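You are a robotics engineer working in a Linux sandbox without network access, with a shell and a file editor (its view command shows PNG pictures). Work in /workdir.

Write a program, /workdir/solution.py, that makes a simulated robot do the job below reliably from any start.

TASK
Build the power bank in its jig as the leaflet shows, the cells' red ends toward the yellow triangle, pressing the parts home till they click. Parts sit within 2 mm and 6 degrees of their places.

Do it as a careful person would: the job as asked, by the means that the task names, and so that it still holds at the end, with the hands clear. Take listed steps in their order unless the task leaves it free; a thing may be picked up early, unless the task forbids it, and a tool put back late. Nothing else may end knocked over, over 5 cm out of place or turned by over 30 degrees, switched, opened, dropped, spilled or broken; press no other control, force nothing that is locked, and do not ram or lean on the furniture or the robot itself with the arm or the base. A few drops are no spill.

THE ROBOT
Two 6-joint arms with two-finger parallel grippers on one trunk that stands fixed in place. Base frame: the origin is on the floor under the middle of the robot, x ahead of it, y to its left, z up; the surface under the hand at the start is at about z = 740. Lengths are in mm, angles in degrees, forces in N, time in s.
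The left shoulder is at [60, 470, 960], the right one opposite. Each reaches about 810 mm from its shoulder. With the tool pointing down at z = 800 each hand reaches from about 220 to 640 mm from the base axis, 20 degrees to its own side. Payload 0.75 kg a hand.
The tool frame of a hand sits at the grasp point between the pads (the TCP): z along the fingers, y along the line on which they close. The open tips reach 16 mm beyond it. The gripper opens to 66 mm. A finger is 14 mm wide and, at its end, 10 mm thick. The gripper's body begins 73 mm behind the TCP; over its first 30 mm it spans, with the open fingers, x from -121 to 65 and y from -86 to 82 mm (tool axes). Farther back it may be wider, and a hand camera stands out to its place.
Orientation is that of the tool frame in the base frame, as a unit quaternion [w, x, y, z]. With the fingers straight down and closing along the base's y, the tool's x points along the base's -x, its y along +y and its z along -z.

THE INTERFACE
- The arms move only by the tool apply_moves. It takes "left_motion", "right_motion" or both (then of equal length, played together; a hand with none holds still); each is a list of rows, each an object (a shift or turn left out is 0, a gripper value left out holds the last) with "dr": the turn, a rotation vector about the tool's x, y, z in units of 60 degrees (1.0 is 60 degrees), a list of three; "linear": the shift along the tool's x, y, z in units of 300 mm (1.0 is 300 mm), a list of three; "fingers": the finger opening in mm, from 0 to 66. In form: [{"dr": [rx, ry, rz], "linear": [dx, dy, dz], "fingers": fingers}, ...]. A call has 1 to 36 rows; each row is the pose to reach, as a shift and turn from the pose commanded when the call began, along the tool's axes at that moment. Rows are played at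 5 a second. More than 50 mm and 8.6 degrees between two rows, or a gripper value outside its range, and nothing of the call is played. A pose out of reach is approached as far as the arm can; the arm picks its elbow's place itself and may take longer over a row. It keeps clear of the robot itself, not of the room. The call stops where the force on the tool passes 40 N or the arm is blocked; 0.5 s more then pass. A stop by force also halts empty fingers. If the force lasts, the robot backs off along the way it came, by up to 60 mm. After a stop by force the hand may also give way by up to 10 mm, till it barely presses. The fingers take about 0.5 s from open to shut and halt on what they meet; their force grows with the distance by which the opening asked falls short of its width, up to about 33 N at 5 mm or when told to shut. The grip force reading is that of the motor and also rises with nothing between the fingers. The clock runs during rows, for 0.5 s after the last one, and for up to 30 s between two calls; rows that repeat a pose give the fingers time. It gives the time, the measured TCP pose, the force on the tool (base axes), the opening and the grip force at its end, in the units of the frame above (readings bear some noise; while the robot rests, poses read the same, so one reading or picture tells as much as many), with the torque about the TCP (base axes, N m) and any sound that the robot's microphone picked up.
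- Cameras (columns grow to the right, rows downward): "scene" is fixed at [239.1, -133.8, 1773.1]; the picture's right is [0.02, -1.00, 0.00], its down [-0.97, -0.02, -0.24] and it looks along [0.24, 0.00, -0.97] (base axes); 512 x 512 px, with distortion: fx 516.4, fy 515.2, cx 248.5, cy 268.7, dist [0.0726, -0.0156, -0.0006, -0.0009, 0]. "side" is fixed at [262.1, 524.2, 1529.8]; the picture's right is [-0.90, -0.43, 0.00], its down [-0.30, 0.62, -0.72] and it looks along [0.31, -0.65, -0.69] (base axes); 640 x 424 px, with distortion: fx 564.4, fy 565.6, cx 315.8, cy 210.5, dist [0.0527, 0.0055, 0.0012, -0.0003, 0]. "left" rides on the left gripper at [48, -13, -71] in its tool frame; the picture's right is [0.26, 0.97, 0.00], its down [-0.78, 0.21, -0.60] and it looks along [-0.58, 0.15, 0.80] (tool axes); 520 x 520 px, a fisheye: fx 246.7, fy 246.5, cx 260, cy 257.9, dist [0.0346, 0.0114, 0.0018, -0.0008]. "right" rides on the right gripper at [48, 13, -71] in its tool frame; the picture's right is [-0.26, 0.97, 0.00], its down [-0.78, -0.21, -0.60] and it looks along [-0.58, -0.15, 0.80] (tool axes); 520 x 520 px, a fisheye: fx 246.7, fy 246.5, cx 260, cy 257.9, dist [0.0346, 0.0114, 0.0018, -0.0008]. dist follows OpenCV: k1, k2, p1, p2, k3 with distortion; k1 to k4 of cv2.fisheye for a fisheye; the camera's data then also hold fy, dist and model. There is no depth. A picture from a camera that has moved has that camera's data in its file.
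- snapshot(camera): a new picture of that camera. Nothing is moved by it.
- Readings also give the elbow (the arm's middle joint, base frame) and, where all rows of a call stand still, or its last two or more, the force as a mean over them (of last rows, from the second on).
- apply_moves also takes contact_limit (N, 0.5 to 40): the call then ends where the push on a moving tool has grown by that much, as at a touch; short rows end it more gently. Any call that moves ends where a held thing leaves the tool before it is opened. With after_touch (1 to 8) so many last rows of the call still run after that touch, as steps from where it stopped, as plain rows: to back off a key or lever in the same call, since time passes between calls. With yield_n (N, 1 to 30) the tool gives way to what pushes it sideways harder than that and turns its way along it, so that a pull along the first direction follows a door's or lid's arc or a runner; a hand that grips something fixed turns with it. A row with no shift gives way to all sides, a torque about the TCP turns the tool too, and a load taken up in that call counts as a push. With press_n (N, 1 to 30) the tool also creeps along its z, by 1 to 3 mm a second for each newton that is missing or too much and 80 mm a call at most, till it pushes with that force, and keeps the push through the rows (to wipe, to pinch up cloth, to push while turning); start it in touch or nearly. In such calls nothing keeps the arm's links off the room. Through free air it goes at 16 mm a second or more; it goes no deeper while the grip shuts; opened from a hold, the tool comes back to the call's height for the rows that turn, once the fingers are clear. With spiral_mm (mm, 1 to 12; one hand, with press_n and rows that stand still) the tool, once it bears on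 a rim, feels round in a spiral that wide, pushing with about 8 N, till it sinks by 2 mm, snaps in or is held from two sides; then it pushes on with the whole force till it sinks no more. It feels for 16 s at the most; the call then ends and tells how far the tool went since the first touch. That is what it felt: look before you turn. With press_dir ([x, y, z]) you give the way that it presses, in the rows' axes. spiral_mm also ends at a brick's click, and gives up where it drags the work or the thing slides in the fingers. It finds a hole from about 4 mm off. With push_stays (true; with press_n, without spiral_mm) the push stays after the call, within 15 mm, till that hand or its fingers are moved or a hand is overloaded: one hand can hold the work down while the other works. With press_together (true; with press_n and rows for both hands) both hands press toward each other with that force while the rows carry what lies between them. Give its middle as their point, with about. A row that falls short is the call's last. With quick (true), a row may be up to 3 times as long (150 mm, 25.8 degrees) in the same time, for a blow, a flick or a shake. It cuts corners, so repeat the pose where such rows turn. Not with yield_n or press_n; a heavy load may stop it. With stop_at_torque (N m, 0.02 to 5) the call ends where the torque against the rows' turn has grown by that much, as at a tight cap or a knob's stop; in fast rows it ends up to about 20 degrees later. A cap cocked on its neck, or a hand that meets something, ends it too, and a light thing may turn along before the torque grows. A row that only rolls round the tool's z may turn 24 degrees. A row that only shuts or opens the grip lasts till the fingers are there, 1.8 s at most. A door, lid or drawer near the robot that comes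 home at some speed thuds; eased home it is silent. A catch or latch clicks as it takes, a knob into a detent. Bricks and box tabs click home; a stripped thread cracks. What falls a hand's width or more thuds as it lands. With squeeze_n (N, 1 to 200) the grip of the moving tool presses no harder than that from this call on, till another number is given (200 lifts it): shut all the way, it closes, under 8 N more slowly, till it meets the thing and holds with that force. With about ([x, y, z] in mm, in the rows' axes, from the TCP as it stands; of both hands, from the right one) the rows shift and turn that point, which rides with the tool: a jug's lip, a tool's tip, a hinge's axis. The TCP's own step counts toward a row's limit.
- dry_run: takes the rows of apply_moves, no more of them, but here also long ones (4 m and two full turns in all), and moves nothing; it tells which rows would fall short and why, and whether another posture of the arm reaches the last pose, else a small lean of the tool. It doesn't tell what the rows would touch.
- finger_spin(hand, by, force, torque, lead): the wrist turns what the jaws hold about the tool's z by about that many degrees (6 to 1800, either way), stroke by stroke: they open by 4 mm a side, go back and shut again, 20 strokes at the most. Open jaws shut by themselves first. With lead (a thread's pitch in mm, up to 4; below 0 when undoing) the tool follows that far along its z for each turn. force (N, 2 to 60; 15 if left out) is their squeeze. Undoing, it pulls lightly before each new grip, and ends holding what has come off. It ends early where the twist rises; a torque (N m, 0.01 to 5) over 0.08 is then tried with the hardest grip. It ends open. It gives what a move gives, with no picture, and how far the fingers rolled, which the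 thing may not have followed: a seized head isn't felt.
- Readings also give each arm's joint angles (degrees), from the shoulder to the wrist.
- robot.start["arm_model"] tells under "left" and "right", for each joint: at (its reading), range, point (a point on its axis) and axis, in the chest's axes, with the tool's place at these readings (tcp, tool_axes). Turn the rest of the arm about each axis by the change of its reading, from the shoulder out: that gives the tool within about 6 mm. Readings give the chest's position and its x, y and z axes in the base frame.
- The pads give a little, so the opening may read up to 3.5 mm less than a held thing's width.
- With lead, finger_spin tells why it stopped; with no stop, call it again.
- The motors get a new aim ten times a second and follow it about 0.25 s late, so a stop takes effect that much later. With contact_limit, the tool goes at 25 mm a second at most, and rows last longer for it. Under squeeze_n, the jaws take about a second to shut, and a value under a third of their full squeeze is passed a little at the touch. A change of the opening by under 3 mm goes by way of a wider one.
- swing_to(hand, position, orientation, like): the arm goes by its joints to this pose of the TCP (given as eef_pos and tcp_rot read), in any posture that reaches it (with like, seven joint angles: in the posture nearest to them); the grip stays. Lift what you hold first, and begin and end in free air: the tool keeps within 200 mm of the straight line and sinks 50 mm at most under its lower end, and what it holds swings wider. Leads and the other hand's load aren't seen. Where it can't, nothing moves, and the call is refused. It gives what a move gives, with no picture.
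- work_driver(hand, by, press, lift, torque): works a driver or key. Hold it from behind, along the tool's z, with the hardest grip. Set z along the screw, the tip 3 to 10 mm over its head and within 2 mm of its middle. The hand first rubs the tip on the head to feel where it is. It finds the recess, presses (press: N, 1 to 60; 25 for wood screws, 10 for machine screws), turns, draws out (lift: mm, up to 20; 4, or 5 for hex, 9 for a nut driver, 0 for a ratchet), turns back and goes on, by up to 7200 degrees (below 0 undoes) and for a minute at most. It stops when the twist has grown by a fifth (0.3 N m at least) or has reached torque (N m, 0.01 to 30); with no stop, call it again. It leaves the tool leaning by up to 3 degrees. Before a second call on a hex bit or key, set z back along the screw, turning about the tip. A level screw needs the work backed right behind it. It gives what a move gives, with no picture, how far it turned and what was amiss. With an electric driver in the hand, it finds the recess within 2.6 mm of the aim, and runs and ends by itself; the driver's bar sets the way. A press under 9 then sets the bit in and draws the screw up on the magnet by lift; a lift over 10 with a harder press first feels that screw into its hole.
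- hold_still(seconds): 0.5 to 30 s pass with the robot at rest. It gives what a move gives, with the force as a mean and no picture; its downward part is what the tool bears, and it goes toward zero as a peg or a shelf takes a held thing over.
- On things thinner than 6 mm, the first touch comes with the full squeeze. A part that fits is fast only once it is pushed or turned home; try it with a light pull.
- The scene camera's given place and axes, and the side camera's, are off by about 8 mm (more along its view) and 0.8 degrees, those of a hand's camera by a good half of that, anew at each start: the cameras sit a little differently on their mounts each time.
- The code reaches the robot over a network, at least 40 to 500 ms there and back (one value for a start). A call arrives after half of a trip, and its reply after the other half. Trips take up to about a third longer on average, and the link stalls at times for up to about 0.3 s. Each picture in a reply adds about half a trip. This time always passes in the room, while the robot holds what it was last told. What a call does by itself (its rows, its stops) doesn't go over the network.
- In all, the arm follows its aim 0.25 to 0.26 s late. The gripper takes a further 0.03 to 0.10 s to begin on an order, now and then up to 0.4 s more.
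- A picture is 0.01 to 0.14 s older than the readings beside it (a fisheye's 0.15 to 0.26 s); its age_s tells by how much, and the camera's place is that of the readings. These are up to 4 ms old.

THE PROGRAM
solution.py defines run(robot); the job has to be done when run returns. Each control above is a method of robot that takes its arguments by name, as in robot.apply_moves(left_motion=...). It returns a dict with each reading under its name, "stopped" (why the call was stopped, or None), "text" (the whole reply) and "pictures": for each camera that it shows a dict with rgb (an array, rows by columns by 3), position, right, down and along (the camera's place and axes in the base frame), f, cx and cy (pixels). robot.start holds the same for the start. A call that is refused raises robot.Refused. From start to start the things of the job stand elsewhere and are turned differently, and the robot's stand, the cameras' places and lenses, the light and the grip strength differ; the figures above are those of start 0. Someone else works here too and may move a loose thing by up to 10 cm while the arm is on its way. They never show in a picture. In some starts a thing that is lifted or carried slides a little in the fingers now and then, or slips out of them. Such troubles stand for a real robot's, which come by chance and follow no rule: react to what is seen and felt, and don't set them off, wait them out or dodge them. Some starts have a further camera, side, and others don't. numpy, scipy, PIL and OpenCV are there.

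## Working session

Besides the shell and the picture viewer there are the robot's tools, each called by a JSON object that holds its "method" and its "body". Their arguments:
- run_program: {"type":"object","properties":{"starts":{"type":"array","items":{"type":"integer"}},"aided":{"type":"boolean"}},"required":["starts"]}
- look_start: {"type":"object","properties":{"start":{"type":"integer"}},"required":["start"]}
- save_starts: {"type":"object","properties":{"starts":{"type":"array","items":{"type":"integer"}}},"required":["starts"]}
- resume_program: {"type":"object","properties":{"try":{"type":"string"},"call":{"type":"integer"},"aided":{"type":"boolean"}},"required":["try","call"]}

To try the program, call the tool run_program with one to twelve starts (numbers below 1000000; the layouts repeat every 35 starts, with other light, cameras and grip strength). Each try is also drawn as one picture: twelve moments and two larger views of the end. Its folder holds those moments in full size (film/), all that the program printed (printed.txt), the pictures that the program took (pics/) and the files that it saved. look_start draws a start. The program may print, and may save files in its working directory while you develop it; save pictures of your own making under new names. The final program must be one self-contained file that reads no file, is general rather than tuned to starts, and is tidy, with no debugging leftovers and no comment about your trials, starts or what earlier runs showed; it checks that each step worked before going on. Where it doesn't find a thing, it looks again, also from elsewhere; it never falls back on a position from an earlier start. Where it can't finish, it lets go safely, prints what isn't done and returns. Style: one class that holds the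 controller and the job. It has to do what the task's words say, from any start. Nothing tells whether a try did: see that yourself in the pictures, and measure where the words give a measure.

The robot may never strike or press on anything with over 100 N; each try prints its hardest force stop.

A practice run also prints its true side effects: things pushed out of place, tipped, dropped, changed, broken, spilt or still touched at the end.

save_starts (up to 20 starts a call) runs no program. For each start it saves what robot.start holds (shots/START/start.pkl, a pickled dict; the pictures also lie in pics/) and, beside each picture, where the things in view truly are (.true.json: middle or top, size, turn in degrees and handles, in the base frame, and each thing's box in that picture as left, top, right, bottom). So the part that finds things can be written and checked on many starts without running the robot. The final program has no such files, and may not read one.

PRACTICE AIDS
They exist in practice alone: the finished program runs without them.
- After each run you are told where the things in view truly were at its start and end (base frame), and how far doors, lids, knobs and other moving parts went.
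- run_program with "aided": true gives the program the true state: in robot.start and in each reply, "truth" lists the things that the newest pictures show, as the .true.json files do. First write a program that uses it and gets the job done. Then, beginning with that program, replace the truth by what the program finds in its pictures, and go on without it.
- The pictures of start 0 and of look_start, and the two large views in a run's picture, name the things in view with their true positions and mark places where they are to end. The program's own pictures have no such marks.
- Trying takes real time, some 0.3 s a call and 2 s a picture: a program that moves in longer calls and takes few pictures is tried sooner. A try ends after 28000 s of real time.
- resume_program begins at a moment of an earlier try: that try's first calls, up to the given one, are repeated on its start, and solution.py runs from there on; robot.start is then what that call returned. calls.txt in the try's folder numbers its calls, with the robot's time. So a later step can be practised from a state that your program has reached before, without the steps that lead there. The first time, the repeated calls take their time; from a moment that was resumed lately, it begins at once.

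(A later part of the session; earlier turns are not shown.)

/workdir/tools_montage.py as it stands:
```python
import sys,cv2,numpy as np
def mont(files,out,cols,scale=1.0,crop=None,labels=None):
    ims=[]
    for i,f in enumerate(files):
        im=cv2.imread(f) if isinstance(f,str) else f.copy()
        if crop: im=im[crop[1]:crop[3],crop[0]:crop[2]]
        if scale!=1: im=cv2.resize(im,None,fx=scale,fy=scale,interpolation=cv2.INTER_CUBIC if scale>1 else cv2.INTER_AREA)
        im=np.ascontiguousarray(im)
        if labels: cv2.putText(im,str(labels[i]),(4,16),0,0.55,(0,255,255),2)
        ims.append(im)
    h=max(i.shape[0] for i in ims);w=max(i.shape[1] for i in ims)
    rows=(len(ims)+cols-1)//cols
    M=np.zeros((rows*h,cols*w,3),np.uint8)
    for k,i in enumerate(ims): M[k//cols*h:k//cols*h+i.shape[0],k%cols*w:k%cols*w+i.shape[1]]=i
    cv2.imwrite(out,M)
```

View /workdir/runs/003_start5/pics/000_scene.png

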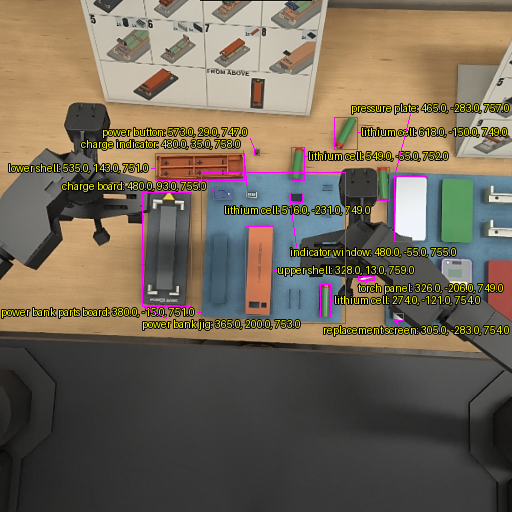

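View /workdir/v/a.png

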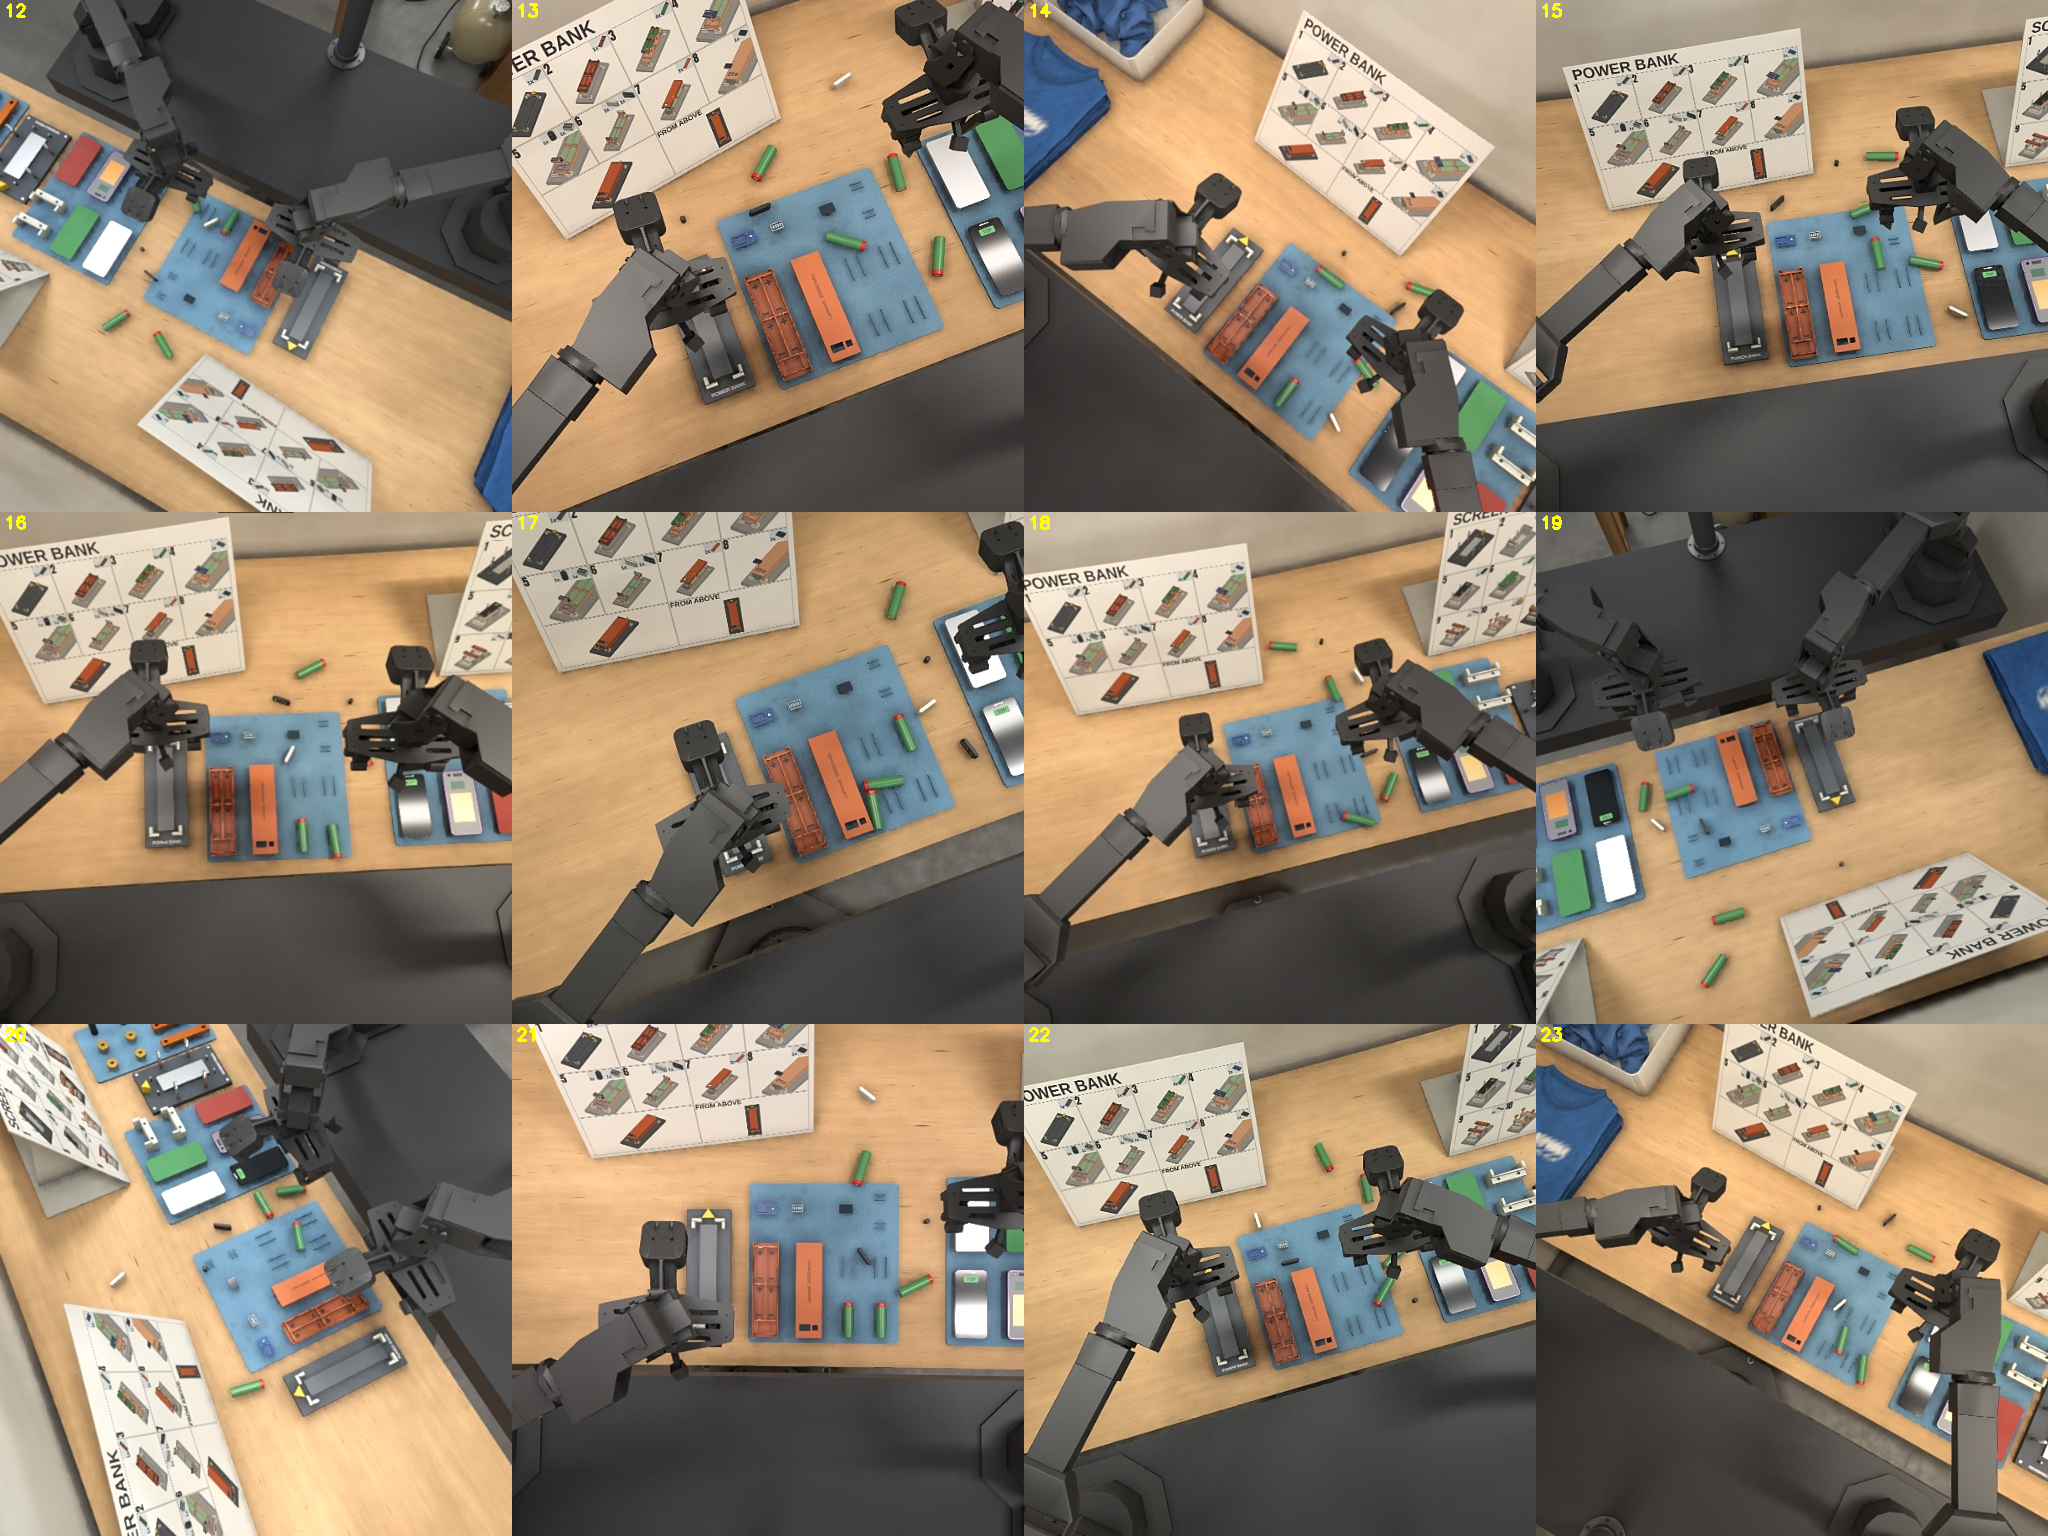

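```bash
cd /workdir; cat > solution.py <<'E'
import numpy as np, os, sys, time
from scipy.spatial.transform import Rotation as Rot
def pose(r,h):
    q=r[h+'_tcp_rot']; return np.array(r[h+'_eef_pos'],float), Rot.from_quat([q[1],q[2],q[3],q[0]]).as_matrix()
DOWN=np.diag([-1.,1,-1])
def ori(yaw=0,pitch=0):
    return Rot.from_euler('z',yaw,degrees=True).as_matrix()@Rot.from_euler('y',-pitch,degrees=True).as_matrix()@DOWN
class X:
    def __init__(s,robot): s.robot=robot; s.r=robot.start
    def go(s,h,p,R,fingers=None,**kw):
        p0,R0=pose(s.r,h)
        d=R0.T@(np.array(p,float)-p0); w=Rot.from_matrix(R0.T@R).as_rotvec(degrees=True)
        n=int(max(1,np.ceil(np.linalg.norm(d)/30),np.ceil(np.linalg.norm(w)/7)))
        rows=[dict(linear=list(d*(i+1)/n/300),dr=list(w*(i+1)/n/60)) for i in range(n)]
        if fingers is not None:
            for r in rows:r['fingers']=fingers
        t=time.time()
        s.r=s.robot.apply_moves(**{h+'_motion':rows},**kw)
        p1,R1=pose(s.r,h)
        print('go',h,p,'err',np.round(p1-p,1),np.round(Rot.from_matrix(R1@R.T).as_rotvec(degrees=True),1),'F',s.r[h+'_force'],s.r['stopped'],list(s.r['pictures']),round(time.time()-t,1))
def run(robot):
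    print(os.getcwd(),sys.version,[a for a in dir(robot) if not a.startswith('_')])
    x=X(robot)
    print(robot.start.keys())
    x.go('left',[400,100,950],ori(0))
    print(x.r['text']); print(x.r.keys())
    r=robot.snapshot(camera='left'); print(r['text'],r.keys())
    print(robot.dry_run(left_motion=[dict(linear=[-1.2,0,0.3])]))
    x.go('left',[500,120,930],ori(0,30)); robot.snapshot(camera='left')
    x.go('left',[590,160,900],ori(0,30)); robot.snapshot(camera='left')
    x.go('left',[590,60,900],ori(0,30)); robot.snapshot(camera='left')
    x.go('left',[365,100,860],ori(0,0)); robot.snapshot(camera='left')
    x.go('left',[365,100,800],ori(0,0)); robot.snapshot(camera='left')
    x.go('left',[290,100,800],ori(0,0)); robot.snapshot(camera='left')
    x.go('left',[330,-7,830],ori(0,0)); robot.snapshot(camera='left')
    x.go('left',[270,-7,795],ori(0,0)); robot.snapshot(camera='left')
    x.go('left',[330,-7,795],ori(0,0)); robot.snapshot(camera='left')
    x.go('left',[400,-7,795],ori(0,0)); robot.snapshot(camera='left')
    x.go('left',[300,200,950],ori(0,0))
    x.go('right',[460,-155,850],ori(0,0)); robot.snapshot(camera='right')
    x.go('right',[480,-155,790],ori(0,0)); robot.snapshot(camera='right')
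    x.go('right',[480,-65,790],ori(0,0)); robot.snapshot(camera='right')
    x.go('right',[480,-7,790],ori(0,0)); robot.snapshot(camera='right')
    x.go('right',[392,-189,790],ori(0,0)); robot.snapshot(camera='right')
    x.go('right',[459,-305,790],ori(0,0)); robot.snapshot(camera='right')
    x.go('right',[270,-87,795],ori(0,0)); robot.snapshot(camera='right')
    x.go('right',[300,-300,950],ori(0,0))
E
```

```text
(no output)
```

{"method": "run_program", "body": {"starts": [21], "aided": true}}

```text
start 21: the program ran to its end; ended at 43 s after 39 calls; force stops 0; side effects: none; picture: runs/004_start21/film.png
truly, at the start (base frame, mm): lower shell middle [328.0, -7.0, 760.0], turned -90.0 degrees; upper shell middle [328.0, -87.0, 759.0], turned -90.0 degrees; lithium cell middle [274.0, -161.0, 754.0], turned -90.0 degrees; lithium cell middle [274.0, -221.0, 754.0], turned -90.0 degrees; lithium cell middle [338.0, -284.0, 752.0], turned -154.0 degrees; lithium cell middle [556.0, -184.0, 752.0], turned 73.0 degrees; charge board middle [480.0, -7.0, 755.0], turned -90.0 degrees; charge indicator middle [480.0, -65.0, 758.0], turned -90.0 degrees; power button middle [459.0, -305.0, 747.0], turned -153.0 degrees; indicator window middle [480.0, -155.0, 755.0], turned -90.0 degrees; port panel middle [392.0, -189.0, 754.0], turned 37.0 degrees; torch panel middle [693.0, -192.0, 749.0], turned -128.0 degrees; pressure plate middle [465.0, -383.0, 757.0], turned -90.0 degrees; replacement screen middle [305.0, -383.0, 754.0], turned -90.0 degrees; foam pad middle [465.0, -475.0, 755.0], turned -90.0 degrees; phone board middle [385.0, -475.0, 746.0], turned -90.0 degrees
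truly, at the end (base frame, mm): lower shell middle [328.0, -7.0, 760.0], turned -90.0 degrees; upper shell middle [315.0, -84.0, 759.0], turned -98.0 degrees; lithium cell middle [274.0, -161.0, 754.0], turned -90.0 degrees; lithium cell middle [274.0, -221.0, 754.0], turned -90.0 degrees; lithium cell middle [338.0, -284.0, 752.0], turned -154.0 degrees; lithium cell middle [556.0, -184.0, 752.0], turned 73.0 degrees; charge board middle [471.0, -14.0, 754.0], turned -90.0 degrees; charge indicator middle [480.0, -65.0, 758.0], turned -90.0 degrees; power button middle [459.0, -305.0, 747.0], turned -153.0 degrees; indicator window middle [480.0, -155.0, 755.0], turned -90.0 degrees; port panel middle [382.0, -192.0, 754.0], turned 38.0 degrees; torch panel middle [693.0, -192.0, 749.0], turned -128.0 degrees; replacement screen middle [305.0, -383.0, 754.0], turned -90.0 degrees; power bank jig middle [365.0, 100.0, 753.0], turned -90.0 degrees; purple phone middle [305.0, -475.0, 757.0], turned -90.0 degrees; pressure plate middle [465.0, -383.0, 757.0], turned -90.0 degrees
49.0], 'size': [39.0, 6.0, 19.0], 'yaw': -128.0, 'tilt': 0, 'foot_top_z': [740.0, 759.0]}, {'name': 'power bank jig', 'centre': [365.0, 100.0, 753.0], 'size': [84.0, 228.0, 27.0], 'yaw': -90.0, 'tilt': 0, 'foot_top_z': [740.0, 767.0]}, {'name': 'pressure plate', 'centre': [465.0, -383.0, 757.0], 'size': [60.0, 128.0, 8.0], 'yaw': -90.0, 'tilt': 0, 'foot_top_z': [753.0, 761.0]}, {'name': 'power bank parts board', 'centre': [380.0, -115.0, 751.0], 'size': [280.0, 300.0, 23.0], 'yaw': -90.0, 'tilt': 0, 'foot_top_z': [740.0, 763.0]}, {'name': 'replacement screen', 'centre': [305.0, -383.0, 754.0], 'size': [57.0, 125.0, 2.0], 'yaw': -90.0, 'tilt': 0, 'foot_top_z': [753.0, 755.0]}], 'pictures': {}}
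go left [500, 120, 930] err [ 2.2 -3.4  4.7] [-0.6 -0.1 -0.4] F [2.8, -3.6, 4.7] None [] 1.5
go left [590, 160, 900] err [-2.7  2.4 -5.2] [0.3 0.3 0.2] F [-16.8, 11.5, -0.1] None [] 1.7
go left [590, 60, 900] err [ 5.5  5.6 -2. ] [ 0.2 -0.1  0.2] F [-4.9, 4.4, 1.4] None [] 1.9
go left [365, 100, 860] err [  0.3   2.8 -11. ] [ 1.4  0.3 -0.2] F [12.4, -14.0, -3.3] None [] 2.4
go left [365, 100, 800] err [ 2.7 -4.4 17.4] [-1.7 -1.1  0. ] F [3.3, -3.5, 4.5] None [] 1.3
go left [290, 100, 800] err [ -3.7   4.3 -14.5] [ 1.6  1.1 -0.1] F [8.5, -13.1, -5.3] None [] 1.4
go left [330, -7, 830] err [ 0.9 -0.6 14.2] [-1.  -0.7  0. ] F [-10.5, 17.7, 0.8] None [] 1.4
go left [270, -7, 795] err [ 3.4 -6.4 -1.4] [-0.2 -0.2  0.2] F [2.7, -7.5, 2.9] None [] 1.4
go left [330, -7, 795] err [-5.   4.2 -1.3] [0.2 0.2 0. ] F [-10.5, 19.5, 2.5] None [] 1.2
go left [400, -7, 795] err [-0.6 -0.3  1.9] [0.1 0.3 0.1] F [-14.3, 19.8, 1.4] None [] 1.7
go left [300, 200, 950] err [  2.6  -2.4 -10.3] [0.  0.1 0. ] F [8.6, -10.3, -1.0] None [] 2.6
go right [460, -155, 850] err [ 2.3 -0.9  4. ] [-0.1 -0.2 -0.2] F [-3.6, -4.3, 2.3] None [] 2.8
go right [480, -155, 790] err [-4.2  0.8 -0.1] [-0.3  0.1  0.3] F [-9.3, -5.5, 4.3] None [] 1.5
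go right [480, -65, 790] err [ 3.3 -0.8 -0.2] [ 0.3 -0.2  0.1] F [-16.6, -17.0, 2.7] None [] 1.3
go right [480, -7, 790] err [  1.4 -31.4  -1.6] [ 0.3 -0.2  0. ] F [-16.2, -17.7, 2.0] None [] 1.5
go right [392, -189, 790] err [ -4.5   0.6 -12.4] [-1.1  1.3 -0.5] F [11.2, 9.5, -6.7] None [] 3.1
go right [459, -305, 790] err [-6.2  3.3 -2.8] [0.3 0.8 0.3] F [0.7, 0.4, -7.3] None [] 2.1
go right [270, -87, 795] err [14. -5. 11.] [ 0.8 -2.3 -0.2] F [-5.5, -10.8, 2.3] None [] 2.3
go right [300, -300, 950] err [-3.7  1.2 -2.7] [-0.5  0.7  0.1] F [7.8, 6.9, -2.9] None [] 2.3
```

```bash
cd /workdir; ls runs/004_start21 runs/004_start21/*/; head -c 5000 runs/004_start21/printed.txt | cut -c1-900; cat runs/004_start21/calls.txt | head -20
```

```text
runs/004_start21:
calls.txt
film
film.png
pics
printed.txt
solution.py

runs/004_start21/film/:
00_0s.png
01_6s.png
02_6s.png
03_13s.png
04_18s.png
05_25s.png
06_25s.png
07_31s.png
08_37s.png
09_43s.png
10_43s.png
11_43s.png

runs/004_start21/pics/:
000_left.json
000_left.png
000_right.json
000_right.png
000_scene.json
000_scene.png
000_side.json
000_side.png
002_left.json
002_left.png
005_left.json
005_left.png
008_left.json
008_left.png
010_left.json
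010_left.png
012_left.json
012_left.png
015_left.json
015_left.png
017_left.json
017_left.png
019_left.json
019_left.png
022_left.json
022_left.png
024_left.json
024_left.png
026_left.json
026_left.png
030_right.json
030_right.png
032_right.json
032_right.png
035_right.json
035_right.png
037_right.json
037_right.png
039_right.json
039_right.png
042_right.json
042_right.png
044_right.json
044_right.png
/workdir/runs/004_start21 3.13.15 (main, Aug  5 2026, 12:25:43) [GCC 15.3.0] ['Refused', 'start']
dict_keys(['stopped', 'text', 'clock', 'left_eef_pos', 'left_tcp_rot', 'left_force', 'left_moment', 'left_finger_gap', 'left_grasp_force', 'left_joint angles', 'left_elbow', 'right_eef_pos', 'right_tcp_rot', 'right_force', 'right_moment', 'right_finger_gap', 'right_grasp_force', 'right_joint angles', 'right_elbow', 'chest position', 'chest axes', 'truth', 'pictures', 'arm_model'])
go left [400, 100, 950] err [-4.   1.3  1.6] [-0.1  0.1  0.2] F [-4.8, 5.0, 0.5] None [] 3.4
clock: 2.1
left_eef_pos: [396.0, 101.3, 951.6]
left_tcp_rot: [-0.001, -0.002, 1.0, -0.001]
left_force: [-4.8, 5.0, 0.5]
left_moment: [0.27, 0.11, 0.03]
left_finger_gap: 65.9
left_grasp_force: 0.1
left_joint angles: [47.6, 29.9, 0.0, 67.6, 0.1, 82.5, 47.7]
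left_elbow: [191.3, 325.5, 1191.5]
right_eef_pos: [420.6, -297.8, 1024.5]
right_tcp_rot: [-0.005, -0.001, 1.0, -0.003]
right_force: [3.2, 1.8, 2.4]
right_moment: [-0.04, 0.09, 0.0]
right_finger_gap: 66.2
right_grasp_force: 0.2
right_joint angles: [25.6, 8.5, 0.0, 86.1, -0.1, 86.2, 25.5]
right_elbow: [154.5, -426.2, 1247.3]
left joints allow a turn about the tool's z of: [220.0, -120.0]
chest position: [-0.0, -0.0, 959.9]
chest axes: [[1.0, 0.0, 0.0], [0.0, 1.0, 0.0], [0.0, 0.0, 1.0]]
dict_keys(['stopped', 'text', 'clock', 'left_eef_pos', 'left_tcp_rot', 'left_force', 'left_moment', 'left_finger_gap', 'left_grasp_force', 'left_joint angles', 'left_elbow', 'right_eef_pos', 'right_tcp_rot', 'right_force', 'right_moment', 'right_finger_gap', 'right_grasp_force', 'right_joint angles', 'right_elbow', "left joints allow a turn about the tool's z of", 'chest position', 'chest axes', 'truth', 'pictures'])
taken dict_keys(['stopped', 'text', 'taken', 'truth', 'pictures'])
{'stopped': None, 'text': 'left hand would fall short: row 1 (row 1: the arm is stretched; short by 259.0 mm and 0.0 degrees; no clear posture reaches the last pose from here)', 'left hand would fall short': 'row 1 (row 1: the arm is stretched; short by 259.0 mm and 0.0 degrees; no clear posture reaches the last pose from here)', 'truth': [{'name': 'lower shell', 'centre': [328.0, -7.0, 760.0], 'size': [48.0, 176.0, 14.0], 'yaw': -90.0, 'tilt': 0, 'foot_top_z': [753.0, 766.0]}, {'name': 'upper shell', 'centre': [328.0, -87.0, 759.0], 'size': [48.0, 176.0, 11.0], 'yaw': -90.0, 'tilt': 0, 'foot_top_z': [753.0, 764.0]}, {'name': 'lithium cell', 'centre': [274.0, -161.0, 754.0], 'size': [18.0, 65.0, 18.0], 'yaw': -90.0, 'tilt': 0, 'foot_top_z': [745.0, 763.0]}, {'name': 'lithium cell', 'centre': [274.0, -221.0, 754.0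], 'size': [18.0, 65.0, 18.0], 'yaw': -90.0, 'tilt': 0, 'foot_top_z': [745.0
go left [500, 120, 930] err [ 2.2 -3.4  4.7] [-0.6 -0.1 -0.4] F [2.8, -3.6, 4.7] None [] 1.5
go left [590, 160, 900] err [-2.7  2.4 -5.2] [0.3 0.3 0.2] F [-16.8, 11.5, -0.1] None [] 1.7
go left [590, 60, 900] err [ 5.5  5.6 -2. ] [ 0.2 -0.1  0.2] F [-4.9, 4.4, 1.4] None [] 1.9
go left [365, 100, 860] err [  0.3   2.8 -11. ] [ 1.4  0.3 -0.2] F [12.4, -14.0, -3.3] None [] 2.4
go left [365, 100, 800] err [ 2.7 -4.4 17.4] [-1.7 -1.1  0. ] F [3.3, -3.5, 4.5] None [] 1.3
go left [290, 100, 800] err [ -3.7   4.3 -14.5] [ 1.6  1.1 
1 2.1 s apply_moves
2 2.4 s snapshot
3 2.7 s dry_run
4 4.5 s apply_moves
5 4.7 s snapshot
6 6.4 s apply_moves
7 6.6 s snapshot
8 8.4 s apply_moves
9 8.6 s snapshot
10 11.1 s apply_moves
11 11.4 s snapshot
12 12.6 s apply_moves
13 13.1 s snapshot
14 14.5 s apply_moves
15 14.7 s snapshot
16 16.6 s apply_moves
17 16.8 s snapshot
18 18.2 s apply_moves
19 18.5 s snapshot
20 19.7 s apply_moves
```

View /workdir/runs/004_start21/film.png

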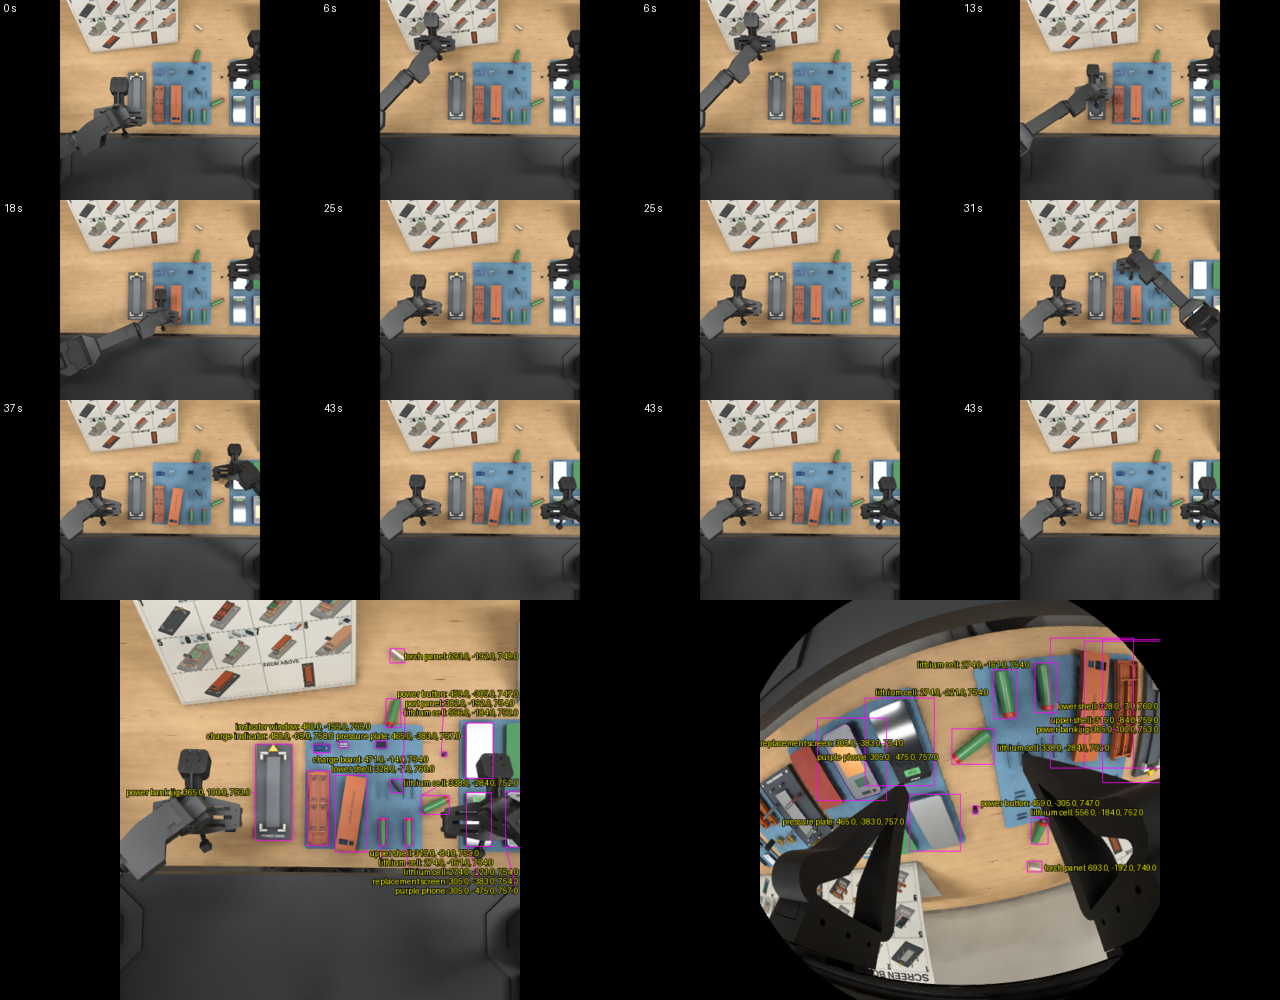

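```bash
cd /workdir; python3 -c "
from tools_montage import *
import glob
f=sorted(glob.glob('runs/004_start21/pics/*left.png'))[2:]
mont(f[:3],'v/a.png',3,scale=1.3,labels=[x[-12:] for x in f])
mont(f[3:9],'v/b.png',3,scale=1.3,labels=[x[-12:] for x in f[3:]])
f=sorted(glob.glob('runs/004_start21/pics/*right.png'))[1:]
mont(f[1:7],'v/c.png',3,scale=1.3,labels=[x[-12:] for x in f[1:]])
"
```

```text
(no output)
```

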